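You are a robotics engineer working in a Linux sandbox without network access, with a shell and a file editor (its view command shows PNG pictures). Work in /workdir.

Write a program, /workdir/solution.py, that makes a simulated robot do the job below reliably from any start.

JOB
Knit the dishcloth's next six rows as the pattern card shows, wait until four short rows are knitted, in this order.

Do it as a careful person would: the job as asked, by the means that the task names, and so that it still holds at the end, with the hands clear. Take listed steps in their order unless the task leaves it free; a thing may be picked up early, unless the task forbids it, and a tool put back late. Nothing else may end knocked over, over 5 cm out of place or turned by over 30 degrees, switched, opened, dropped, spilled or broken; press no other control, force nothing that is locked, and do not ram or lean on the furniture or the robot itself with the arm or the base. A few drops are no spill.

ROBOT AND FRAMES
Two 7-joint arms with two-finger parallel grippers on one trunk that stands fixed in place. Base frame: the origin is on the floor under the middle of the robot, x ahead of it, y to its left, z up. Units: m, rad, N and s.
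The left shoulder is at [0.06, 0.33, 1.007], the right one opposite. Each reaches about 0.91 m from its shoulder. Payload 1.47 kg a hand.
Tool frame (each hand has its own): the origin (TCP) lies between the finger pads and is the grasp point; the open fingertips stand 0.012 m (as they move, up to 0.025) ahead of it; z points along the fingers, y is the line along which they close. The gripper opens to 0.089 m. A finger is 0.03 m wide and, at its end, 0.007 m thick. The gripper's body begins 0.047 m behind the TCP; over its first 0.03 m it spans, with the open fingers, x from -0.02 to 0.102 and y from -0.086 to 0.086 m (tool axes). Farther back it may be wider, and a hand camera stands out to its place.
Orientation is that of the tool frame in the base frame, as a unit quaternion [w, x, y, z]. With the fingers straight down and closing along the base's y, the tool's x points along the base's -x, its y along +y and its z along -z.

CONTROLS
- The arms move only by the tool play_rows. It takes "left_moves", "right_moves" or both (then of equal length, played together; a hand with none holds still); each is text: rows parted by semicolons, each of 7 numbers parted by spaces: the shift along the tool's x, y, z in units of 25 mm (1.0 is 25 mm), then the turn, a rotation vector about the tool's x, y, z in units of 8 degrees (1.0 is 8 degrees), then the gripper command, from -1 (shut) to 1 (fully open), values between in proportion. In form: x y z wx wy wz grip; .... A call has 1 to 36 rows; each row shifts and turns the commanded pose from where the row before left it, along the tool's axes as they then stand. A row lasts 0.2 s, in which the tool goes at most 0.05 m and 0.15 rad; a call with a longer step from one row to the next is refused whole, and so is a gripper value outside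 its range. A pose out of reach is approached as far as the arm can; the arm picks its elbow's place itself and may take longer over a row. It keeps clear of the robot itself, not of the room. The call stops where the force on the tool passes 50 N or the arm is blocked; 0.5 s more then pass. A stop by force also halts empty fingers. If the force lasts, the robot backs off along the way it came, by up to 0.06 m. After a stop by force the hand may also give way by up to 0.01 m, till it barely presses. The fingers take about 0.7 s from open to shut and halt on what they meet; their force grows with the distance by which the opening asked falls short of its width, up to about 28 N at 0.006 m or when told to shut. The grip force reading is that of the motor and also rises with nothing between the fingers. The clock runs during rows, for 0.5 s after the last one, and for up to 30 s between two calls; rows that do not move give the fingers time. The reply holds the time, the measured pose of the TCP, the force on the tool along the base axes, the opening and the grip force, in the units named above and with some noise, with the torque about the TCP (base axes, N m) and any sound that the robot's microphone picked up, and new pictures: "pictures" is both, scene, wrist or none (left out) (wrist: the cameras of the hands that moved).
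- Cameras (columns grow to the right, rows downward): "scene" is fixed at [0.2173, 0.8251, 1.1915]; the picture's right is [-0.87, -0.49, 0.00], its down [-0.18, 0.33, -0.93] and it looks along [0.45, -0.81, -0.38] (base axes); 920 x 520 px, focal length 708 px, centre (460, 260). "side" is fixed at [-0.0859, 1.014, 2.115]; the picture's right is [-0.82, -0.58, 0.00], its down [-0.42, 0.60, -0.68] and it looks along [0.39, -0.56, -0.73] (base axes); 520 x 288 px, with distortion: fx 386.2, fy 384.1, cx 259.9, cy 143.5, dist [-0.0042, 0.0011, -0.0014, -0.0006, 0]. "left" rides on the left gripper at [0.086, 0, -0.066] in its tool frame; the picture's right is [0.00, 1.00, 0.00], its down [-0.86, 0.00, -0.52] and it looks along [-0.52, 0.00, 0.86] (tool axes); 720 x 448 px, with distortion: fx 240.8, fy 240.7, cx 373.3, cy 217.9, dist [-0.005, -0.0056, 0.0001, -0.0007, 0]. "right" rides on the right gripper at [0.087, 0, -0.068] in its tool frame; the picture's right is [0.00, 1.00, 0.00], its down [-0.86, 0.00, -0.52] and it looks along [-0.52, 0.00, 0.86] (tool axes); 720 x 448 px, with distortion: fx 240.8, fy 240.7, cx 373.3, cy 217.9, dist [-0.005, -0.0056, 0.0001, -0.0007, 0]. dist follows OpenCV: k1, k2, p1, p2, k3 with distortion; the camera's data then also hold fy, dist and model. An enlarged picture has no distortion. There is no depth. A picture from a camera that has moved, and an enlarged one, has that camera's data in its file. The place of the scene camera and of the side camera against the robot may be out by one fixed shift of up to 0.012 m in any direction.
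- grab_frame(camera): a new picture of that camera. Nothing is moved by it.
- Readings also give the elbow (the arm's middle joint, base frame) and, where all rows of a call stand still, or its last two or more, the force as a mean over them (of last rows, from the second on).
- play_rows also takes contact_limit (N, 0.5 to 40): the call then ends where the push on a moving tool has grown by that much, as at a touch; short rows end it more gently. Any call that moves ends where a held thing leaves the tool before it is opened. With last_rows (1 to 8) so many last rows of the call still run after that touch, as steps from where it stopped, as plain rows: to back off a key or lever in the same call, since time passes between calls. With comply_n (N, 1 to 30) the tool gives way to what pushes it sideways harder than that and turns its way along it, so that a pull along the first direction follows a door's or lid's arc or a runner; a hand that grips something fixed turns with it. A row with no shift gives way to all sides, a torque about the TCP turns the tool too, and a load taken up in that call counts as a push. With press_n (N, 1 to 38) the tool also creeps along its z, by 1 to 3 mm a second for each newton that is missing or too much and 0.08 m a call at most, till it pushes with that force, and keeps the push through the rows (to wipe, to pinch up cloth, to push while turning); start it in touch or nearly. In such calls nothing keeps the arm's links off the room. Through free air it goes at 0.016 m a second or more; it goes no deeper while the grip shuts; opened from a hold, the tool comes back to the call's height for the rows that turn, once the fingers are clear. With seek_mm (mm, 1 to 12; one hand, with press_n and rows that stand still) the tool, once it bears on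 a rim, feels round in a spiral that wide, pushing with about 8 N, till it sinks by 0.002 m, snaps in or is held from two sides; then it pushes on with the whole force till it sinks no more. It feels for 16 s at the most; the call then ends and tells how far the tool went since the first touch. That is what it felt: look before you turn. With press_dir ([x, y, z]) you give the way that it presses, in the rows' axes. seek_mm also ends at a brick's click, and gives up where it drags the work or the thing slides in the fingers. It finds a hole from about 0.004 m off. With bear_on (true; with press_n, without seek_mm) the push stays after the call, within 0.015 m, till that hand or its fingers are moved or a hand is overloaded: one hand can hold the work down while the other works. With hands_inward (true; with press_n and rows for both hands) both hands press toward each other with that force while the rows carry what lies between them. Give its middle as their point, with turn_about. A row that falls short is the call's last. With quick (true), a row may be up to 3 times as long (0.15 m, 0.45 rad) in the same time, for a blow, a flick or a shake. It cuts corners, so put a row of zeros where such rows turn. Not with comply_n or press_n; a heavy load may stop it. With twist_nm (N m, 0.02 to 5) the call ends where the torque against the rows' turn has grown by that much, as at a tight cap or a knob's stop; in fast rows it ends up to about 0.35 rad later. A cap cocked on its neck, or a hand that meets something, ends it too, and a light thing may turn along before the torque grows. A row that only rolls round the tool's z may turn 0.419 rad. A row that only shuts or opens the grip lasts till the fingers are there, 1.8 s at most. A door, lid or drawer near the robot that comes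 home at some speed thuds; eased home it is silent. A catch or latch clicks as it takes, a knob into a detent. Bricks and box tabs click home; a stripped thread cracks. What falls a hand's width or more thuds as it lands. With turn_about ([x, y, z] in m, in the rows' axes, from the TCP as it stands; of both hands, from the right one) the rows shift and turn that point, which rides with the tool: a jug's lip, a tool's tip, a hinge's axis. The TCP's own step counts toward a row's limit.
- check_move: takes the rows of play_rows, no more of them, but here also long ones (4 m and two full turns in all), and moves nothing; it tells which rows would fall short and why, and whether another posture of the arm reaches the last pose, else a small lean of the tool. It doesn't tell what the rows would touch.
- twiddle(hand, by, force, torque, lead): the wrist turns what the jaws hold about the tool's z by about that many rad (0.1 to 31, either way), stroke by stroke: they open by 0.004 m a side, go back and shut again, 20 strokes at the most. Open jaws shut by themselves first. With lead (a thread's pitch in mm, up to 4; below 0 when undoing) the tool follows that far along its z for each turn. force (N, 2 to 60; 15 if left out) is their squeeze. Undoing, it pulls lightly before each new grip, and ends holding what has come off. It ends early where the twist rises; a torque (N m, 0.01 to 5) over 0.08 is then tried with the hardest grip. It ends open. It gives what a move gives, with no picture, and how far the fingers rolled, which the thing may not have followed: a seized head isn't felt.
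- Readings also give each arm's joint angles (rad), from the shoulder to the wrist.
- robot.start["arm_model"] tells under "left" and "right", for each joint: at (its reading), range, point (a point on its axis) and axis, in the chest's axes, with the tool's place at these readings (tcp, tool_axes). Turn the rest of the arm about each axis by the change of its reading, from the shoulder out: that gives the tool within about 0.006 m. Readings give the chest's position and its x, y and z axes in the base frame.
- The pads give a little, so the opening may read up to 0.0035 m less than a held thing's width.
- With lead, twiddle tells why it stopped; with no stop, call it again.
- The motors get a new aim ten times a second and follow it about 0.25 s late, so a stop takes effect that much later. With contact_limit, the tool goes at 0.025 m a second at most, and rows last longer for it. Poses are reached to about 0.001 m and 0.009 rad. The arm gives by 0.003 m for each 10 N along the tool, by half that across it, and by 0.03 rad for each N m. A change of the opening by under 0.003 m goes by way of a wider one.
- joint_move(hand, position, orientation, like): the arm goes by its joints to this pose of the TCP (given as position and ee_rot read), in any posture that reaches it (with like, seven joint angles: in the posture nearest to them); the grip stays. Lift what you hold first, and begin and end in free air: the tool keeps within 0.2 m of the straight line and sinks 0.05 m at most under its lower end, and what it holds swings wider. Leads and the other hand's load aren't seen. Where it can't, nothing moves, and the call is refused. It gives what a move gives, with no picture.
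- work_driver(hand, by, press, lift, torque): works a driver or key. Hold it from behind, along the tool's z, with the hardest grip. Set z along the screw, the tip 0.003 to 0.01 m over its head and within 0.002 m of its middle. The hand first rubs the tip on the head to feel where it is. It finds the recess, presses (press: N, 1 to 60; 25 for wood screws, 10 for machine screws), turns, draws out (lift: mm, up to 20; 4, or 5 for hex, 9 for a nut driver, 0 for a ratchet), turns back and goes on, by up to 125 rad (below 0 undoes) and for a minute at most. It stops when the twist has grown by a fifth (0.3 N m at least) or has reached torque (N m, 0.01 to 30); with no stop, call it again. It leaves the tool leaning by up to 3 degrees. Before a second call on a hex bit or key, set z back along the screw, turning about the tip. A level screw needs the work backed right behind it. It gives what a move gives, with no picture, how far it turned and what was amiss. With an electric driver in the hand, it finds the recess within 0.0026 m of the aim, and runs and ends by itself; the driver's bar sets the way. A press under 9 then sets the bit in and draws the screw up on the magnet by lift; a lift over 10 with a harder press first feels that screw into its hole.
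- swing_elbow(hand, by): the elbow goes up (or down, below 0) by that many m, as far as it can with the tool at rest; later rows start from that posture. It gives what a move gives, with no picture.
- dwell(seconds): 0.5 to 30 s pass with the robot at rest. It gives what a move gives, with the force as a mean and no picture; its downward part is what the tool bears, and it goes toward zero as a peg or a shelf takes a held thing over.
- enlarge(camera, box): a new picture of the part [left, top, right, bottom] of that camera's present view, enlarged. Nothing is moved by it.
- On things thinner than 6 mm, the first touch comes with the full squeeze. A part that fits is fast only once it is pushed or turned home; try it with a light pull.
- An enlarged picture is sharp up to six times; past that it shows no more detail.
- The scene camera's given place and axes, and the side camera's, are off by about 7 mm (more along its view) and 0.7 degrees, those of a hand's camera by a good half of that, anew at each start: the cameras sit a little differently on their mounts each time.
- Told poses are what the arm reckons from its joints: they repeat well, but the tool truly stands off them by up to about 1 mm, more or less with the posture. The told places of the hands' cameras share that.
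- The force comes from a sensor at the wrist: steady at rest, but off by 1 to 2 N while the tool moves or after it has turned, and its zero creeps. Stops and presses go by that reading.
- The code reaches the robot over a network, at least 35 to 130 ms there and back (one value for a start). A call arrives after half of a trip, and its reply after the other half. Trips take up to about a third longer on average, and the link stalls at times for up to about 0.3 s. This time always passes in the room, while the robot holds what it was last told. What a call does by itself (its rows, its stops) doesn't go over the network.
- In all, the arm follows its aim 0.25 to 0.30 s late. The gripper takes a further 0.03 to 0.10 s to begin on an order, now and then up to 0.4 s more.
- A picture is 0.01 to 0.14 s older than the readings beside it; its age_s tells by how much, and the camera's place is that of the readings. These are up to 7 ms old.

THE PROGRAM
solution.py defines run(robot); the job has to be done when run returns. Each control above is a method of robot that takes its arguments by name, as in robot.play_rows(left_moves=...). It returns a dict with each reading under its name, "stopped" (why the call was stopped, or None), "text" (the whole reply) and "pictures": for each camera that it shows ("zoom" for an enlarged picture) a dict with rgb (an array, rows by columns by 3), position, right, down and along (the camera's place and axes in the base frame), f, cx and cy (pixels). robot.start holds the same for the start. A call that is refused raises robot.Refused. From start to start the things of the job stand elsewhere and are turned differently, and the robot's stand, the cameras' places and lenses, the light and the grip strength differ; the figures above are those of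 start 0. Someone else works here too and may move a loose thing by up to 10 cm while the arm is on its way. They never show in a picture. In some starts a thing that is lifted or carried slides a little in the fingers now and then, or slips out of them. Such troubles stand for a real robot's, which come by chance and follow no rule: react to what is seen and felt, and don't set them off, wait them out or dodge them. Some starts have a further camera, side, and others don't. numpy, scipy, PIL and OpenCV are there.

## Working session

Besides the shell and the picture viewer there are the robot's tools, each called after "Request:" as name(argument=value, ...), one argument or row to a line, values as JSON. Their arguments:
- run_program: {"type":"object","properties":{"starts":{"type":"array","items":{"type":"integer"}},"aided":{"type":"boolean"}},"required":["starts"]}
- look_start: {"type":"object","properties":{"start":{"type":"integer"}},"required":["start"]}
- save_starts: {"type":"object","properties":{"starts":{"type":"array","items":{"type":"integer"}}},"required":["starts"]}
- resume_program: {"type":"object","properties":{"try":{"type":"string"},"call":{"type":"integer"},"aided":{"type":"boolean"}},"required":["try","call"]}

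Start 0 reads:
time: 0.0
left_position: [0.4586, 0.1999, 1.0842]
left_ee_rot: [0.0, 0.001, 1.0, 0.0]
left_contact_force: [0.0, 0.0, 0.0]
left_ft_torque: [0.0, 0.0, 0.0]
left_opening: 0.0888
left_grip_force: 0.1
left_joint angles: [1.112, -0.271, -0.686, 1.916, -0.171, 1.438, -2.676]
left_elbow: [0.0731, 0.3801, 1.2999]
right_position: [0.4838, -0.3096, 1.0063]
right_ee_rot: [0.0, 0.0, 1.0, 0.0]
right_contact_force: [0.0, 0.0, 0.0]
right_ft_torque: [0.0, 0.0, 0.0]
right_opening: 0.0888
right_grip_force: 0.0
right_joint angles: [1.3, -0.431, -1.082, 2.098, -0.394, 1.278, -2.763]
right_elbow: [0.078, -0.439, 1.2842]
chest position: [0.0002, 0.0003, 1.007]
chest axes: [[1.0, -0.0002, 0.0], [0.0002, 1.0, 0.0], [0.0, 0.0, 1.0]]
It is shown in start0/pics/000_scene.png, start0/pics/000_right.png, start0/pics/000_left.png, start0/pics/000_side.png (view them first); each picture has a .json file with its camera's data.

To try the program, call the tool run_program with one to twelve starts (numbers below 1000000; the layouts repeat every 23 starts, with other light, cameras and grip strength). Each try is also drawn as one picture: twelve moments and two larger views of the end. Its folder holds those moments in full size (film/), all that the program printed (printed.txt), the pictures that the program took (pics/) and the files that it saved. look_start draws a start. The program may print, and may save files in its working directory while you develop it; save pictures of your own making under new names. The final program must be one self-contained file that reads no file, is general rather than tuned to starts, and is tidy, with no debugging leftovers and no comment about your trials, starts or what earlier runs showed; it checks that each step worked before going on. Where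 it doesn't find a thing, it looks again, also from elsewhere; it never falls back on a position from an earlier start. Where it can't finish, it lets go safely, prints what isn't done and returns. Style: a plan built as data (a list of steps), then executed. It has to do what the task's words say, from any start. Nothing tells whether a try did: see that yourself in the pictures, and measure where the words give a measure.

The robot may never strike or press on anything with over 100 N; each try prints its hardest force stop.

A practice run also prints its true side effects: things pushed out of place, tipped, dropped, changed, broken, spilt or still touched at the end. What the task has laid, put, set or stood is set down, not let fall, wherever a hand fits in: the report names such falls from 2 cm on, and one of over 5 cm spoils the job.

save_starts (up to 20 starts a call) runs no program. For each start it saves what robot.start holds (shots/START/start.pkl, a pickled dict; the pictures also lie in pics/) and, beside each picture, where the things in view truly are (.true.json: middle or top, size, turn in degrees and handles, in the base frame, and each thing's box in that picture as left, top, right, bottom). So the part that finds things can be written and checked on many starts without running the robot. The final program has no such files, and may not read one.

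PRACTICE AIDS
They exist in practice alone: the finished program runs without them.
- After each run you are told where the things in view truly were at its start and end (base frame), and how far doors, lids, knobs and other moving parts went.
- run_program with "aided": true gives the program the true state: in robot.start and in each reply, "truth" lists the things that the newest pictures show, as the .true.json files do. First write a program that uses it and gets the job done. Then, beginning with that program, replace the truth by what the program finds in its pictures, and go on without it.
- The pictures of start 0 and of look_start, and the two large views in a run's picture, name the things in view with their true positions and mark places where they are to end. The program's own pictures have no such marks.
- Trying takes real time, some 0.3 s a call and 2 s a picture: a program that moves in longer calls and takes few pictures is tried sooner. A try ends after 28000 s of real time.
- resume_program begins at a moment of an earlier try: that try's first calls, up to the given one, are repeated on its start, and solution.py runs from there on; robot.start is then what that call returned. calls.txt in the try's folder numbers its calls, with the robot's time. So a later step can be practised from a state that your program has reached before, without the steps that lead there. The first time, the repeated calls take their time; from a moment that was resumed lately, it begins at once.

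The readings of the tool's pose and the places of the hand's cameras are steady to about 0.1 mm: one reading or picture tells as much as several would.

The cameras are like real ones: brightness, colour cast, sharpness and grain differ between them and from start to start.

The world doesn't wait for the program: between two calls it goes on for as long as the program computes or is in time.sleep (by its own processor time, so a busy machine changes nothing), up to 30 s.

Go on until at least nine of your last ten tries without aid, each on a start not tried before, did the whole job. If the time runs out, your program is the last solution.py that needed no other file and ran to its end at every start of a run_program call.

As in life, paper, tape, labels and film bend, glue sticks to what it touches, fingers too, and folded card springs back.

```bash
cd /workdir; ls -laR . | head -50; cat start0/pics/*.json
```

```text
.:
total 16
drwxr-xr-x  4 agent agent 4096 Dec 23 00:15 .
drwxr-xr-x 22 root  root  4096 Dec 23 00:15 ..
drwxr-xr-x  2 agent agent 4096 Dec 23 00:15 pics
drwxr-xr-x  3 agent agent 4096 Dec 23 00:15 start0

./pics:
total 8
drwxr-xr-x 2 agent agent 4096 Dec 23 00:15 .
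drwxr-xr-x 4 agent agent 4096 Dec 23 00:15 ..

./start0:
total 12
drwxr-xr-x 3 agent agent 4096 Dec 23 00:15 .
drwxr-xr-x 4 agent agent 4096 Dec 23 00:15 ..
drwxr-xr-x 2 agent agent 4096 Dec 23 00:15 pics

./start0/pics:
total 1796
drwxr-xr-x 2 agent agent   4096 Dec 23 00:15 .
drwxr-xr-x 3 agent agent   4096 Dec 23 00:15 ..
-rw-r--r-- 1 agent agent    276 Jan  1  1970 000_left.json
-rw-r--r-- 1 agent agent 464823 Jan  1  1970 000_left.png
-rw-r--r-- 1 agent agent    275 Jan  1  1970 000_right.json
-rw-r--r-- 1 agent agent 443940 Jan  1  1970 000_right.png
-rw-r--r-- 1 agent agent    199 Jan  1  1970 000_scene.json
-rw-r--r-- 1 agent agent 641204 Jan  1  1970 000_scene.png
-rw-r--r-- 1 agent agent    276 Jan  1  1970 000_side.json
-rw-r--r-- 1 agent agent 256672 Jan  1  1970 000_side.png
{"position": [0.3728, 0.2003, 1.1506], "right": [0.0014, 1.0, -0.0006], "down": [0.8561, -0.0009, 0.5168], "along": [0.5168, -0.0013, -0.8561], "f": 240.8, "cx": 373.3, "cy": 217.9, "fy": 240.7, "dist": [-0.005, -0.0056, 0.0001, -0.0007, 0], "model": "radial", "age_s": 0.111}{"position": [0.3964, -0.3101, 1.074], "right": [0.0003, 1.0, -0.0012], "down": [0.8561, 0.0004, 0.5169], "along": [0.5169, -0.0013, -0.8561], "f": 240.8, "cx": 373.3, "cy": 217.9, "fy": 240.7, "dist": [-0.005, -0.0056, 0.0001, -0.0007, 0], "model": "radial", "age_s": 0.124}{"position": [0.2173, 0.8251, 1.1915], "right": [-0.8731, -0.4876, 0.0], "down": [-0.1849, 0.3311, -0.9253], "along": [0.4512, -0.8078, -0.3793], "f": 707.5, "cx": 460.0, "cy": 260.0, "age_s": 0.121}{"position": [-0.0859, 1.014, 2.115], "right": [-0.8173, -0.5763, 0.0], "down": [-0.4207, 0.5966, -0.6835], "along": [0.3939, -0.5586, -0.73], "f": 386.2, "cx": 259.9, "cy": 143.5, "fy": 384.1, "dist": [-0.0042, 0.0011, -0.0014, -0.0006, 0], "model": "radial",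 "age_s": 0.099}
```

View /workdir/start0/pics/000_scene.png

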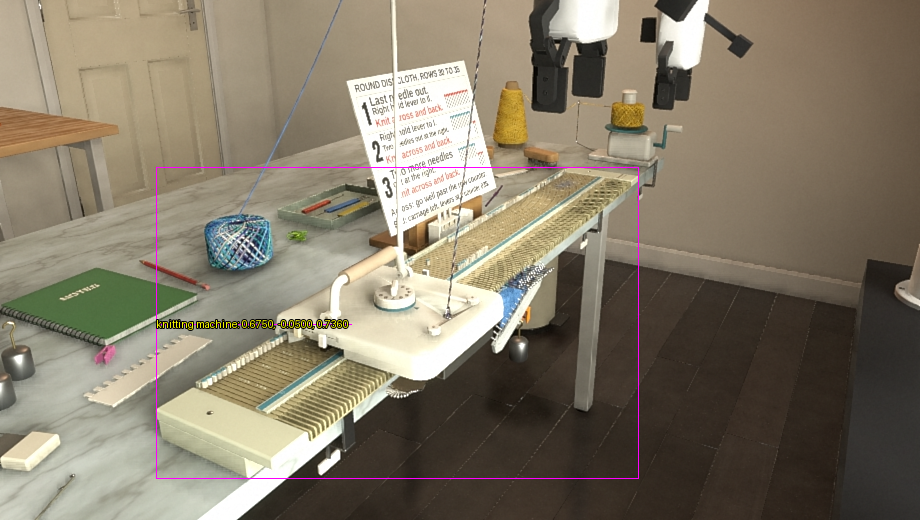

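View /workdir/start0/pics/000_right.png

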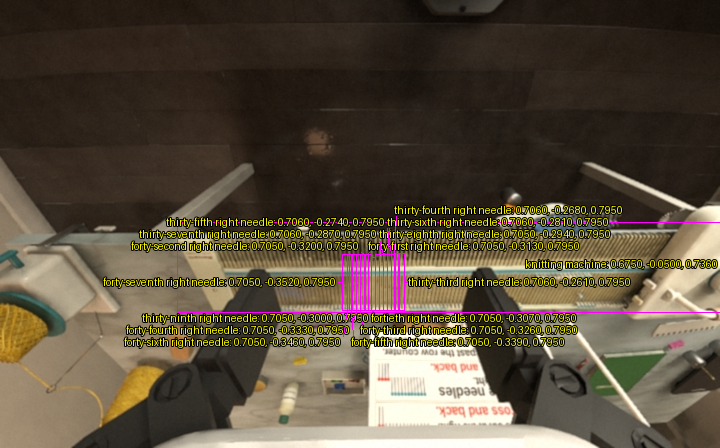

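View /workdir/start0/pics/000_left.png

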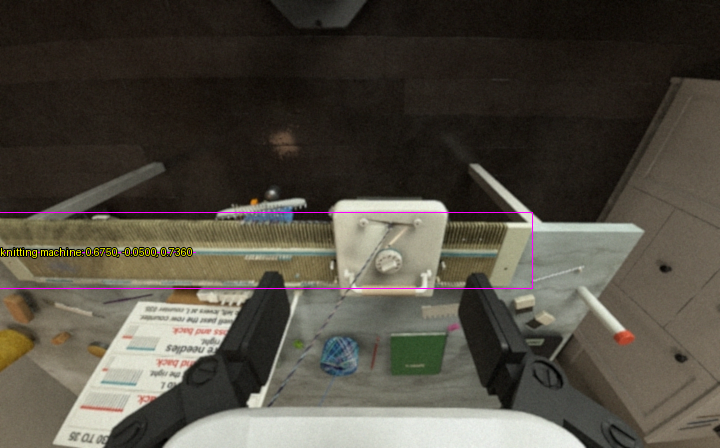

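View /workdir/start0/pics/000_side.png

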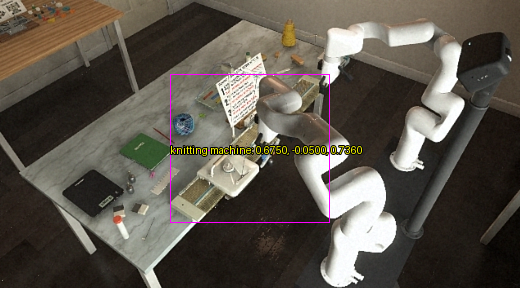

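Request:
save_starts(
  starts=[0,1,2,3,4,5,6,7,8,9,10,11],
)

```text
shots/0: start.pkl, pics/000_scene.true.json, pics/000_right.true.json, pics/000_left.true.json, pics/000_side.true.json
shots/1: start.pkl, pics/000_scene.true.json, pics/000_right.true.json, pics/000_left.true.json, pics/000_side.true.json
shots/2: start.pkl, pics/000_scene.true.json, pics/000_right.true.json, pics/000_left.true.json, pics/000_side.true.json
shots/3: start.pkl, pics/000_scene.true.json, pics/000_right.true.json, pics/000_left.true.json, pics/000_side.true.json
shots/4: start.pkl, pics/000_scene.true.json, pics/000_right.true.json, pics/000_left.true.json, pics/000_side.true.json
shots/5: start.pkl, pics/000_scene.true.json, pics/000_right.true.json, pics/000_left.true.json, pics/000_side.true.json
shots/6: start.pkl, pics/000_scene.true.json, pics/000_right.true.json, pics/000_left.true.json, pics/000_side.true.json
shots/7: start.pkl, pics/000_scene.true.json, pics/000_right.true.json, pics/000_left.true.json, pics/000_side.true.json
shots/8: start.pkl, pics/000_scene.true.json, pics/000_right.true.json, pics/000_left.true.json, pics/000_side.true.json
shots/9: start.pkl, pics/000_scene.true.json, pics/000_right.true.json, pics/000_left.true.json, pics/000_side.true.json
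shots/10: start.pkl, pics/000_scene.true.json, pics/000_right.true.json, pics/000_left.true.json, pics/000_side.true.json
shots/11: start.pkl, pics/000_scene.true.json, pics/000_right.true.json, pics/000_left.true.json, pics/000_side.true.json
```

```bash
cd /workdir; ls -R shots | head -40; cat shots/0/pics/*scene*.true.json; nproc; free -g; python3 -c "import cv2, scipy, numpy; print(cv2.__version__, scipy.__version__, numpy.__version__)"; pip list 2>/dev/null
```

```text
shots:
0
1
10
11
2
3
4
5
6
7
8
9

shots/0:
pics
start.pkl

shots/0/pics:
000_left.json
000_left.png
000_left.true.json
000_right.json
000_right.png
000_right.true.json
000_scene.json
000_scene.png
000_scene.true.json
000_side.json
000_side.png
000_side.true.json

shots/1:
pics
start.pkl

shots/1/pics:
000_left.json
000_left.png
000_left.true.json
{"time_s": 0.0, "things": [{"name": "knitting machine", "centre": [0.675, -0.05, 0.736], "size": [1.075, 0.153, 0.129], "yaw": -90.0, "tilt": 0, "foot_top_z": [0.671, 0.8], "box": [156, 167, 638, 478]}, {"name": "fortieth right needle", "centre": [0.705, -0.307, 0.795], "moves": "slides", "axis": [-1.0, 0.0, 0.0], "now": 0.0, "shut_open": [0.0, 0.07]}, {"name": "forty-first right needle", "centre": [0.705, -0.313, 0.795], "moves": "slides", "axis": [-1.0, 0.0, 0.0], "now": 0.0, "shut_open": [0.0, 0.07]}, {"name": "thirty-ninth right needle", "centre": [0.705, -0.3, 0.795], "moves": "slides", "axis": [-1.0, 0.0, 0.0], "now": 0.0, "shut_open": [0.0, 0.07]}, {"name": "forty-second right needle", "centre": [0.705, -0.32, 0.795], "moves": "slides", "axis": [-1.0, 0.0, 0.0], "now": 0.0, "shut_open": [0.0, 0.07]}, {"name": "thirty-eighth right needle", "centre": [0.705, -0.294, 0.795], "moves": "slides", "axis": [-1.0, 0.0, 0.0], "now": 0.0, "shut_open": [0.0, 0.07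]}, {"name": "forty-third right needle", "centre": [0.705, -0.326, 0.795], "moves": "slides", "axis": [-1.0, 0.0, 0.0], "now": 0.0, "shut_open": [0.0, 0.07]}, {"name": "thirty-seventh right needle", "centre": [0.706, -0.287, 0.795], "moves": "slides", "axis": [-1.0, 0.0, 0.0], "now": 0.0, "shut_open": [0.0, 0.07]}, {"name": "forty-fourth right needle", "centre": [0.705, -0.333, 0.795], "moves": "slides", "axis": [-1.0, 0.0, 0.0], "now": 0.0, "shut_open": [0.0, 0.07]}, {"name": "thirty-sixth right needle", "centre": [0.706, -0.281, 0.795], "moves": "slides", "axis": [-1.0, 0.0, 0.0], "now": 0.0, "shut_open": [0.0, 0.07]}, {"name": "forty-fifth right needle", "centre": [0.705, -0.339, 0.795], "moves": "slides", "axis": [-1.0, 0.0, 0.0], "now": 0.0, "shut_open": [0.0, 0.07]}, {"name": "thirty-fifth right needle", "centre": [0.706, -0.274, 0.795], "moves": "slides", "axis": [-1.0, 0.0, 0.0], "now": 0.0, "shut_open": [0.0, 0.07]}, {"name": "forty-sixth right needle", "centre": [0.705, -0.346, 0.795], "moves": "slides", "axis": [-1.0, 0.0, 0.0], "now": 0.0, "shut_open": [0.0, 0.07]}, {"name": "thirty-fourth right needle", "centre": [0.706, -0.268, 0.795], "moves": "slides", "axis": [-1.0, 0.0, 0.0], "now": 0.0, "shut_open": [0.0, 0.07]}, {"name": "forty-seventh right needle", "centre": [0.705, -0.352, 0.795], "moves": "slides", "axis": [-1.0, 0.0, 0.0], "now": 0.0, "shut_open": [0.0, 0.07]}, {"name": "thirty-third right needle", "centre": [0.706, -0.261, 0.795], "moves": "slides", "axis": [-1.0, 0.0, 0.0], "now": 0.0, "shut_open": [0.0, 0.07]}]}2
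               total        used        free      shared  buff/cache   available
Mem:               3           0           3           0           0           3
Swap:              0           0           0
4.12.0 1.16.1 2.3.5
```

```bash
cd /workdir; python3 -c "
import pickle, json
for s in range(12):
    d=pickle.load(open(f'shots/{s}/start.pkl','rb'))
    if s==0:
        print(d.keys()); print(d['text']); print(d['arm_model']); print({k:(v if k!='rgb' else v.shape) for k,v in d['pictures']['left'].items()})
    print(s, d['left_position'], d['right_position'], d['chest position'] if 'chest position' in d else None, list(d['pictures']))
    print('  scene', d['pictures']['scene']['position'], d['pictures']['scene']['along'], d['pictures']['scene']['f'], d['pictures']['left']['f'],d['pictures']['left']['rgb'].shape)
    seen={}
    for c in d['pictures']:
        for t in json.load(open(f'shots/{s}/pics/000_{c}.true.json'))['things']:
            seen[t['name']]=t
    for n,t in seen.items():
        if 'needle' not in n: print('   ',t)
    print('   ',[ (n,t['centre'],t['now']) for n,t in seen.items() if 'needle' in n][:2], len(seen))
"
python3 -c "
from PIL import Image
for k in range(2):
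    W=Image.new('RGB',(920*2,520*3))
    for i in range(6):
        W.paste(Image.open(f'/workdir/shots/{i+6*k}/pics/000_scene.png'),((i%2)*920,(i//2)*520))
    W.save(f'/workdir/pics/m{k}.png')
"
```

```text
dict_keys(['stopped', 'text', 'time', 'left_position', 'left_ee_rot', 'left_contact_force', 'left_ft_torque', 'left_opening', 'left_grip_force', 'left_joint angles', 'left_elbow', 'right_position', 'right_ee_rot', 'right_contact_force', 'right_ft_torque', 'right_opening', 'right_grip_force', 'right_joint angles', 'right_elbow', 'chest position', 'chest axes', 'pictures', 'arm_model'])
time: 0.0
left_position: [0.4586, 0.1999, 1.0842]
left_ee_rot: [0.0, 0.001, 1.0, 0.0]
left_contact_force: [0.0, 0.0, 0.0]
left_ft_torque: [0.0, 0.0, 0.0]
left_opening: 0.0888
left_grip_force: 0.1
left_joint angles: [1.112, -0.271, -0.686, 1.916, -0.171, 1.438, -2.676]
left_elbow: [0.0731, 0.3801, 1.2999]
right_position: [0.4838, -0.3096, 1.0063]
right_ee_rot: [0.0, 0.0, 1.0, 0.0]
right_contact_force: [0.0, 0.0, 0.0]
right_ft_torque: [0.0, 0.0, 0.0]
right_opening: 0.0888
right_grip_force: 0.0
right_joint angles: [1.3, -0.431, -1.082, 2.098, -0.394, 1.278, -2.763]
right_elbow: [0.078, -0.439, 1.2842]
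chest position: [0.0002, 0.0003, 1.007]
chest axes: [[1.0, -0.0002, 0.0], [0.0002, 1.0, 0.0], [0.0, 0.0, 1.0]]
{'left': {'at': [1.11143, -0.27018, -0.68522, 1.91602, -0.17191, 1.43867, -2.67576], 'range': [[-3.05433, 3.05433], [-2.02458, 2.05949], [-3.05433, 3.05433], [-0.05236, 3.15905], [-3.05433, 3.05433], [-1.65806, 3.10669], [-3.05433, 3.05433]], 'point': [[0.06, 0.33, 0.0], [0.06, 0.33, 0.0], [0.0253, 0.4001, 0.2824], [0.0725, 0.3797, 0.2932], [0.3906, 0.2341, 0.3238], [0.3906, 0.2341, 0.3238], [0.4585, 0.2, 0.2269]], 'axis': [[0.0, 0.0, -1.0], [0.8963, 0.4434, 0.0], [0.1184, -0.2392, -0.9637], [0.4235, 0.89, -0.1689], [-0.8852, 0.4462, 0.1316], [0.4502, 0.8929, 0.0006], [-0.0004, -0.0005, 1.0]], 'slides': [False, False, False, False, False, False, False], 'tcp': [0.4585, 0.2001, 0.0771], 'tool_axes': [[-1.0, 0.0011, -0.0004], [0.0011, 1.0, 0.0005], [0.0004, 0.0005, -1.0]]}, 'right': {'at': [1.30062, -0.43057, -1.08263, 2.09858, -0.39532, 1.27723, -2.76303], 'range': [[-3.05433, 3.05433], [-2.02458, 2.05949], [-3.05433, 3.05433], [-0.05236, 3.15905], [-3.05433, 3.05433], [-1.65806, 3.10669], [-3.05433, 3.05433]], 'point': [[0.06, -0.33, 0.0], [0.06, -0.33, 0.0], [0.0274, -0.4478, 0.2663], [0.078, -0.4387, 0.2765], [0.413, -0.3376, 0.2462], [0.413, -0.3376, 0.2462], [0.4836, -0.3095, 0.1492]], 'axis': [[0.0, 0.0, 1.0], [-0.9637, 0.2669, 0.0], [-0.1114, -0.4022, 0.9088], [-0.2378, 0.8987, 0.3686], [0.8897, 0.3538, -0.2887], [-0.3695, 0.9292, -0.0001], [0.0007, 0.0002, -1.0]], 'slides': [False, False, False, False, False, False, False], 'tcp': [0.4837, -0.3095, -0.0006], 'tool_axes': [[-1.0, 0.0, -0.0007], [0.0, 1.0, 0.0002], [0.0007, 0.0002, -1.0]]}}
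{'position': array([0.3728, 0.2003, 1.1506]), 'right': array([ 1.4e-03,  1.0e+00, -6.0e-04]), 'down': array([ 0.8561, -0.0009,  0.5168]), 'along': array([ 0.5168, -0.0013, -0.8561]), 'f': 240.8, 'cx': 373.3, 'cy': 217.9, 'fy': 240.7, 'dist': array([-0.005 , -0.0056,  0.0001, -0.0007,  0.    ]), 'model': 'radial', 'age_s': 0.111, 'rgb': (448, 720, 3)}
0 [0.4586, 0.1999, 1.0842] [0.4838, -0.3096, 1.0063] [0.0002, 0.0003, 1.007] ['scene', 'right', 'left', 'side']
  scene [0.2173 0.8251 1.1915] [ 0.4512 -0.8078 -0.3793] 707.5 240.8 (448, 720, 3)
    {'name': 'knitting machine', 'centre': [0.675, -0.05, 0.736], 'size': [1.075, 0.153, 0.129], 'yaw': -90.0, 'tilt': 0, 'foot_top_z': [0.671, 0.8], 'box': [170, 74, 329, 222]}
    [('fortieth right needle', [0.705, -0.307, 0.795], 0.0), ('forty-first right needle', [0.705, -0.313, 0.795], 0.0)] 16
1 [0.4758, 0.2023, 0.9987] [0.4916, -0.2357, 0.9903] [-0.0002, -0.0001, 1.0071] ['scene', 'right', 'left', 'side']
  scene [0.2517 0.8973 1.2173] [ 0.2759 -0.8406 -0.466 ] 698.4 240.8 (448, 720, 3)
    {'name': 'knitting machine', 'centre': [0.575, 0.0, 0.736], 'size': [1.075, 0.153, 0.129], 'yaw': -90.0, 'tilt': 0, 'foot_top_z': [0.671, 0.8], 'box': [198, 81, 297, 219]}
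    {'name': 'carriage handle', 'centre': [0.587, 0.276, 0.861], 'handles': [[0.587, 0.276, 0.867]], 'moves': 'turns', 'axis': [0.0, 1.0, 0.0], 'pivot': [0.587, 0.276, 0.831], 'now': 0.0, 'shut_open': [0.0, 80.0], 'box': [230, 143, 244, 172]}
    {'name': 'stitch dial', 'centre': [0.551, 0.276, 0.834], 'handles': [[0.551, 0.276, 0.845]], 'moves': 'turns', 'axis': [0.0, 0.0, 1.0], 'pivot': [0.551, 0.276, 0.83], 'now': 120.0, 'shut_open': [0.0, 240.0], 'box': [239, 155, 251, 166]}
    {'name': 'carriage', 'centre': [0.544, 0.276, 0.813], 'handles': [[0.448, 0.276, 0.817]], 'moves': 'slides', 'axis': [0.0, -1.0, 0.0], 'now': -0.276, 'shut_open': [-0.44, 0.44], 'box': [213, 146, 275, 191]}
    {'name': 'right hold lever', 'centre': [0.587, 0.197, 0.805], 'handles': [[0.574, 0.171, 0.82]], 'moves': 'slides', 'axis': [-1.0, 0.0, 0.0], 'now': 0.0, 'shut_open': [0.0, 0.013]}
    [('thirty-seventh right needle', [0.606, -0.237, 0.795], 0.0), ('thirty-sixth right needle', [0.606, -0.231, 0.795], 0.0)] 16
2 [0.3831, 0.2601, 1.0851] [0.4849, -0.0782, 1.0465] [-0.0, 0.0001, 1.0071] ['scene', 'right', 'left', 'side']
  scene [-0.0099  0.8597  1.199 ] [ 0.6708 -0.6509 -0.3554] 714.3 240.8 (448, 720, 3)
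    {'name': 'knitting machine', 'centre': [0.625, 0.1, 0.736], 'size': [1.075, 0.153, 0.129], 'yaw': -90.0, 'tilt': 0, 'foot_top_z': [0.671, 0.8], 'box': [167, 88, 357, 211]}
    [('twenty-eighth right needle', [0.656, -0.079, 0.795], 0.0), ('twenty-seventh right needle', [0.656, -0.072, 0.795], 0.0)] 16
3 [0.4355, 0.1547, 1.0294] [0.4612, -0.2055, 1.0056] [0.0, -0.0001, 1.007] ['scene', 'right', 'left', 'side']
  scene [ 0.131  -0.9181  1.1153] [ 0.5815  0.7752 -0.2468] 714.3 240.8 (448, 720, 3)
    {'name': 'knitting machine', 'centre': [0.625, -0.05, 0.736], 'size': [1.075, 0.153, 0.129], 'yaw': -90.0, 'tilt': 0, 'foot_top_z': [0.671, 0.8], 'box': [143, 74, 326, 235]}
    {'name': 'stitch dial', 'centre': [0.601, 0.226, 0.834], 'handles': [[0.601, 0.226, 0.845]], 'moves': 'turns', 'axis': [0.0, 0.0, 1.0], 'pivot': [0.601, 0.226, 0.83], 'now': 120.0, 'shut_open': [0.0, 240.0], 'box': [216, 153, 232, 167]}
    {'name': 'carriage handle', 'centre': [0.637, 0.226, 0.861], 'handles': [[0.637, 0.226, 0.867]], 'moves': 'turns', 'axis': [0.0, 1.0, 0.0], 'pivot': [0.637, 0.226, 0.831], 'now': 0.0, 'shut_open': [0.0, 80.0], 'box': [198, 138, 228, 172]}
    {'name': 'carriage', 'centre': [0.594, 0.226, 0.813], 'handles': [[0.498, 0.226, 0.817]], 'moves': 'slides', 'axis': [0.0, -1.0, 0.0], 'now': -0.276, 'shut_open': [-0.44, 0.44], 'box': [179, 140, 266, 202]}
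    [('twenty-fourth right needle', [0.656, -0.203, 0.795], 0.0), ('twenty-fifth right needle', [0.656, -0.209, 0.795], 0.0)] 16
4 [0.3818, 0.0845, 1.069] [0.4348, -0.3123, 1.039] [-0.0001, -0.0, 1.007] ['scene', 'right', 'left', 'side']
  scene [ 0.1419 -1.0011  1.0764] [ 0.5138  0.8241 -0.2384] 714.3 240.8 (448, 720, 3)
    {'name': 'knitting machine', 'centre': [0.575, -0.1, 0.736], 'size': [1.075, 0.153, 0.129], 'yaw': -90.0, 'tilt': 0, 'foot_top_z': [0.671, 0.8], 'box': [147, 48, 295, 259]}
    [('thirty-third right needle', [0.605, -0.311, 0.795], 0.0), ('thirty-fourth right needle', [0.605, -0.318, 0.795], 0.0)] 16
5 [0.4149, 0.205, 1.0339] [0.4319, -0.1663, 1.066] [-0.0, -0.0001, 1.0072] ['scene', 'right', 'left', 'side']
  scene [-0.1909  1.0451  1.4352] [ 0.5745 -0.6805 -0.4548] 714.3 240.8 (448, 720, 3)
    {'name': 'knitting machine', 'centre': [0.575, 0.05, 0.736], 'size': [1.075, 0.153, 0.129], 'yaw': -90.0, 'tilt': 0, 'foot_top_z': [0.671, 0.8], 'box': [116, 49, 388, 290]}
    {'name': 'stitch dial', 'centre': [0.551, 0.326, 0.834], 'handles': [[0.551, 0.326, 0.845]], 'moves': 'turns', 'axis': [0.0, 0.0, 1.0], 'pivot': [0.551, 0.326, 0.83], 'now': 120.0, 'shut_open': [0.0, 240.0], 'box': [152, 70, 168, 82]}
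    {'name': 'carriage handle', 'centre': [0.587, 0.326, 0.861], 'handles': [[0.587, 0.326, 0.867]], 'moves': 'turns', 'axis': [0.0, 1.0, 0.0], 'pivot': [0.587, 0.326, 0.831], 'now': 0.0, 'shut_open': [0.0, 80.0], 'box': [158, 55, 172, 69]}
    {'name': 'carriage', 'centre': [0.544, 0.326, 0.813], 'handles': [[0.448, 0.326, 0.817]], 'moves': 'slides', 'axis': [0.0, -1.0, 0.0], 'now': -0.276, 'shut_open': [-0.44, 0.44], 'box': [119, 62, 204, 115]}
    {'name': 'right hold lever', 'centre': [0.587, 0.247, 0.805], 'handles': [[0.574, 0.221, 0.82]], 'moves': 'slides', 'axis': [-1.0, 0.0, 0.0], 'now': 0.0, 'shut_open': [0.0, 0.013], 'box': [180, 90, 184, 97]}
    {'name': 'right slip lever', 'centre': [0.613, 0.227, 0.816], 'handles': [[0.613, 0.225, 0.819]], 'moves': 'slides', 'axis': [-1.0, 0.0, 0.0], 'now': 0.0, 'shut_open': [0.0, 0.013]}
    [('fourteenth left needle', [0.536, 0.138, 0.795], 0.0695), ('thirteenth left needle', [0.536, 0.131, 0.795], 0.0695)] 16
6 [0.5686, 0.2079, 0.9875] [0.4741, -0.2007, 0.9975] [0.0, -0.0, 1.0071] ['scene', 'right', 'left', 'side']
  scene [-0.0078  0.7124  1.211 ] [ 0.7095 -0.5886 -0.3874] 714.3 240.8 (448, 720, 3)
    {'name': 'knitting machine', 'centre': [0.625, -0.05, 0.736], 'size': [1.075, 0.153, 0.129], 'yaw': -90.0, 'tilt': 0, 'foot_top_z': [0.671, 0.8], 'box': [117, 40, 405, 290]}
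    {'name': 'carriage handle', 'centre': [0.637, 0.226, 0.861], 'handles': [[0.637, 0.226, 0.867]], 'moves': 'turns', 'axis': [0.0, 1.0, 0.0], 'pivot': [0.637, 0.226, 0.831], 'now': 0.0, 'shut_open': [0.0, 80.0], 'box': [277, 171, 324, 218]}
    {'name': 'stitch dial', 'centre': [0.601, 0.226, 0.834], 'handles': [[0.601, 0.226, 0.845]], 'moves': 'turns', 'axis': [0.0, 0.0, 1.0], 'pivot': [0.601, 0.226, 0.83], 'now': 120.0, 'shut_open': [0.0, 240.0], 'box': [300, 178, 319, 196]}
    {'name': 'carriage', 'centre': [0.594, 0.226, 0.813], 'handles': [[0.498, 0.226, 0.817]], 'moves': 'slides', 'axis': [0.0, -1.0, 0.0], 'now': -0.276, 'shut_open': [-0.44, 0.44], 'box': [253, 148, 361, 245]}
    {'name': 'right hold lever', 'centre': [0.637, 0.147, 0.805], 'handles': [[0.624, 0.121, 0.82]], 'moves': 'slides', 'axis': [-1.0, 0.0, 0.0], 'now': 0.0, 'shut_open': [0.0, 0.013]}
    {'name': 'right slip lever', 'centre': [0.663, 0.127, 0.816], 'handles': [[0.663, 0.125, 0.819]], 'moves': 'slides', 'axis': [-1.0, 0.0, 0.0], 'now': 0.0, 'shut_open': [0.0, 0.013]}
    {'name': 'left hold lever', 'centre': [0.637, 0.304, 0.805], 'handles': [[0.624, 0.33, 0.82]], 'moves': 'slides', 'axis': [-1.0, 0.0, 0.0], 'now': 0.0, 'shut_open': [0.0, 0.013], 'box': [329, 221, 336, 227]}
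    {'name': 'left slip lever', 'centre': [0.663, 0.324, 0.816], 'handles': [[0.663, 0.326, 0.819]], 'moves': 'slides', 'axis': [-1.0, 0.0, 0.0], 'now': 0.0, 'shut_open': [0.0, 0.013]}
    [('twenty-sixth left needle', [0.656, 0.116, 0.795], 0.0), ('twenty-fifth left needle', [0.656, 0.109, 0.795], 0.0)] 16
7 [0.4242, 0.1842, 1.0479] [0.4726, -0.1377, 1.0134] [0.0002, -0.0, 1.007] ['scene', 'right', 'left', 'side']
  scene [-0.2361  0.9659  1.4432] [ 0.654  -0.6099 -0.4476] 714.3 240.8 (448, 720, 3)
    {'name': 'knitting machine', 'centre': [0.625, 0.05, 0.736], 'size': [1.075, 0.153, 0.129], 'yaw': -90.0, 'tilt': 0, 'foot_top_z': [0.671, 0.8], 'box': [201, 55, 357, 288]}
    [('twenty-ninth right needle', [0.656, -0.135, 0.795], 0.0), ('thirtieth right needle', [0.656, -0.142, 0.795], 0.0)] 16
8 [0.3714, 0.1251, 1.07] [0.4455, -0.2526, 1.0657] [-0.0001, 0.0, 1.0069] ['scene', 'right', 'left', 'side']
  scene [0.0334 0.7136 1.2105] [ 0.6411 -0.6737 -0.3676] 714.3 240.8 (448, 720, 3)
    {'name': 'knitting machine', 'centre': [0.675, -0.05, 0.736], 'size': [1.075, 0.153, 0.129], 'yaw': -90.0, 'tilt': 0, 'foot_top_z': [0.671, 0.8], 'box': [211, 46, 325, 274]}
    {'name': 'stitch dial', 'centre': [0.651, 0.226, 0.834], 'handles': [[0.651, 0.226, 0.845]], 'moves': 'turns', 'axis': [0.0, 0.0, 1.0], 'pivot': [0.651, 0.226, 0.83], 'now': 120.0, 'shut_open': [0.0, 240.0], 'box': [223, 63, 236, 72]}
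    {'name': 'carriage', 'centre': [0.644, 0.226, 0.813], 'handles': [[0.548, 0.226, 0.817]], 'moves': 'slides', 'axis': [0.0, -1.0, 0.0], 'now': -0.276, 'shut_open': [-0.44, 0.44], 'box': [202, 57, 260, 96]}
    [('thirty-second right needle', [0.706, -0.255, 0.795], 0.0), ('thirty-first right needle', [0.706, -0.248, 0.795], 0.0)] 16
9 [0.4401, 0.1434, 0.9942] [0.4244, -0.1846, 1.0073] [0.0001, -0.0002, 1.0071] ['scene', 'right', 'left', 'side']
  scene [0.27   1.1912 1.3175] [ 0.2305 -0.8972 -0.3768] 714.3 240.8 (448, 720, 3)
    {'name': 'knitting machine', 'centre': [0.625, -0.05, 0.736], 'size': [1.075, 0.153, 0.129], 'yaw': -90.0, 'tilt': 0, 'foot_top_z': [0.671, 0.8], 'box': [184, 29, 333, 252]}
    {'name': 'stitch dial', 'centre': [0.601, 0.226, 0.834], 'handles': [[0.601, 0.226, 0.845]], 'moves': 'turns', 'axis': [0.0, 0.0, 1.0], 'pivot': [0.601, 0.226, 0.83], 'now': 120.0, 'shut_open': [0.0, 240.0], 'box': [240, 165, 255, 179]}
    {'name': 'carriage handle', 'centre': [0.637, 0.226, 0.861], 'handles': [[0.637, 0.226, 0.867]], 'moves': 'turns', 'axis': [0.0, 1.0, 0.0], 'pivot': [0.637, 0.226, 0.831], 'now': 0.0, 'shut_open': [0.0, 80.0], 'box': [226, 148, 249, 188]}
    {'name': 'carriage', 'centre': [0.594, 0.226, 0.813], 'handles': [[0.498, 0.226, 0.817]], 'moves': 'slides', 'axis': [0.0, -1.0, 0.0], 'now': -0.276, 'shut_open': [-0.44, 0.44], 'box': [209, 141, 284, 213]}
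    {'name': 'right hold lever', 'centre': [0.637, 0.147, 0.805], 'handles': [[0.624, 0.121, 0.82]], 'moves': 'slides', 'axis': [-1.0, 0.0, 0.0], 'now': 0.0, 'shut_open': [0.0, 0.013]}
    {'name': 'right slip lever', 'centre': [0.663, 0.127, 0.816], 'handles': [[0.663, 0.125, 0.819]], 'moves': 'slides', 'axis': [-1.0, 0.0, 0.0], 'now': 0.0, 'shut_open': [0.0, 0.013]}
    [('fourteenth left needle', [0.586, 0.038, 0.795], 0.0695), ('thirteenth left needle', [0.586, 0.031, 0.795], 0.0695)] 16
10 [0.4394, 0.232, 1.0144] [0.4414, -0.138, 1.0208] [0.0001, -0.0, 1.0071] ['scene', 'right', 'left', 'side']
  scene [0.0729 0.8111 1.2359] [ 0.6074 -0.6806 -0.4096] 714.3 240.8 (448, 720, 3)
    {'name': 'knitting machine', 'centre': [0.675, 0.05, 0.736], 'size': [1.075, 0.153, 0.129], 'yaw': -90.0, 'tilt': 0, 'foot_top_z': [0.671, 0.8], 'box': [212, 50, 286, 269]}
    {'name': 'stitch dial', 'centre': [0.651, 0.326, 0.834], 'handles': [[0.651, 0.326, 0.845]], 'moves': 'turns', 'axis': [0.0, 0.0, 1.0], 'pivot': [0.651, 0.326, 0.83], 'now': 120.0, 'shut_open': [0.0, 240.0], 'box': [242, 152, 261, 167]}
    {'name': 'carriage', 'centre': [0.644, 0.326, 0.813], 'handles': [[0.548, 0.326, 0.817]], 'moves': 'slides', 'axis': [0.0, -1.0, 0.0], 'now': -0.276, 'shut_open': [-0.44, 0.44], 'box': [210, 139, 295, 201]}
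    {'name': 'carriage handle', 'centre': [0.687, 0.326, 0.861], 'handles': [[0.687, 0.326, 0.867]], 'moves': 'turns', 'axis': [0.0, 1.0, 0.0], 'pivot': [0.687, 0.326, 0.831], 'now': 0.0, 'shut_open': [0.0, 80.0], 'box': [234, 135, 242, 183]}
    {'name': 'right hold lever', 'centre': [0.687, 0.247, 0.805], 'handles': [[0.674, 0.221, 0.82]], 'moves': 'slides', 'axis': [-1.0, 0.0, 0.0], 'now': 0.0, 'shut_open': [0.0, 0.013]}
    [('fourteenth left needle', [0.636, 0.138, 0.795], 0.0695), ('thirteenth left needle', [0.636, 0.131, 0.795], 0.0695)] 16
11 [0.4297, 0.1722, 1.0653] [0.3925, -0.2465, 1.0515] [0.0001, -0.0, 1.007] ['scene', 'right', 'left', 'side']
  scene [-0.0087  0.6799  1.1872] [ 0.6548 -0.6548 -0.3774] 714.3 240.8 (448, 720, 3)
    {'name': 'knitting machine', 'centre': [0.625, -0.05, 0.736], 'size': [1.075, 0.153, 0.129], 'yaw': -90.0, 'tilt': 0, 'foot_top_z': [0.671, 0.8], 'box': [167, 28, 304, 257]}
    {'name': 'stitch dial', 'centre': [0.601, 0.226, 0.834], 'handles': [[0.601, 0.226, 0.845]], 'moves': 'turns', 'axis': [0.0, 0.0, 1.0], 'pivot': [0.601, 0.226, 0.83], 'now': 120.0, 'shut_open': [0.0, 240.0], 'box': [220, 168, 234, 182]}
    {'name': 'carriage handle', 'centre': [0.637, 0.226, 0.861], 'handles': [[0.637, 0.226, 0.867]], 'moves': 'turns', 'axis': [0.0, 1.0, 0.0], 'pivot': [0.637, 0.226, 0.831], 'now': 0.0, 'shut_open': [0.0, 80.0], 'box': [207, 151, 227, 192]}
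    {'name': 'carriage', 'centre': [0.594, 0.226, 0.813], 'handles': [[0.498, 0.226, 0.817]], 'moves': 'slides', 'axis': [0.0, -1.0, 0.0], 'now': -0.276, 'shut_open': [-0.44, 0.44], 'box': [189, 147, 264, 215]}
    {'name': 'right hold lever', 'centre': [0.637, 0.147, 0.805], 'handles': [[0.624, 0.121, 0.82]], 'moves': 'slides', 'axis': [-1.0, 0.0, 0.0], 'now': 0.0, 'shut_open': [0.0, 0.013]}
    {'name': 'right slip lever', 'centre': [0.663, 0.127, 0.816], 'handles': [[0.663, 0.125, 0.819]], 'moves': 'slides', 'axis': [-1.0, 0.0, 0.0], 'now': 0.0, 'shut_open': [0.0, 0.013]}
    {'name': 'left hold lever', 'centre': [0.637, 0.304, 0.805], 'handles': [[0.624, 0.33, 0.82]], 'moves': 'slides', 'axis': [-1.0, 0.0, 0.0], 'now': 0.0, 'shut_open': [0.0, 0.013]}
    [('fourteenth left needle', [0.586, 0.038, 0.795], 0.0695), ('thirteenth left needle', [0.586, 0.031, 0.795], 0.0695)] 16
```

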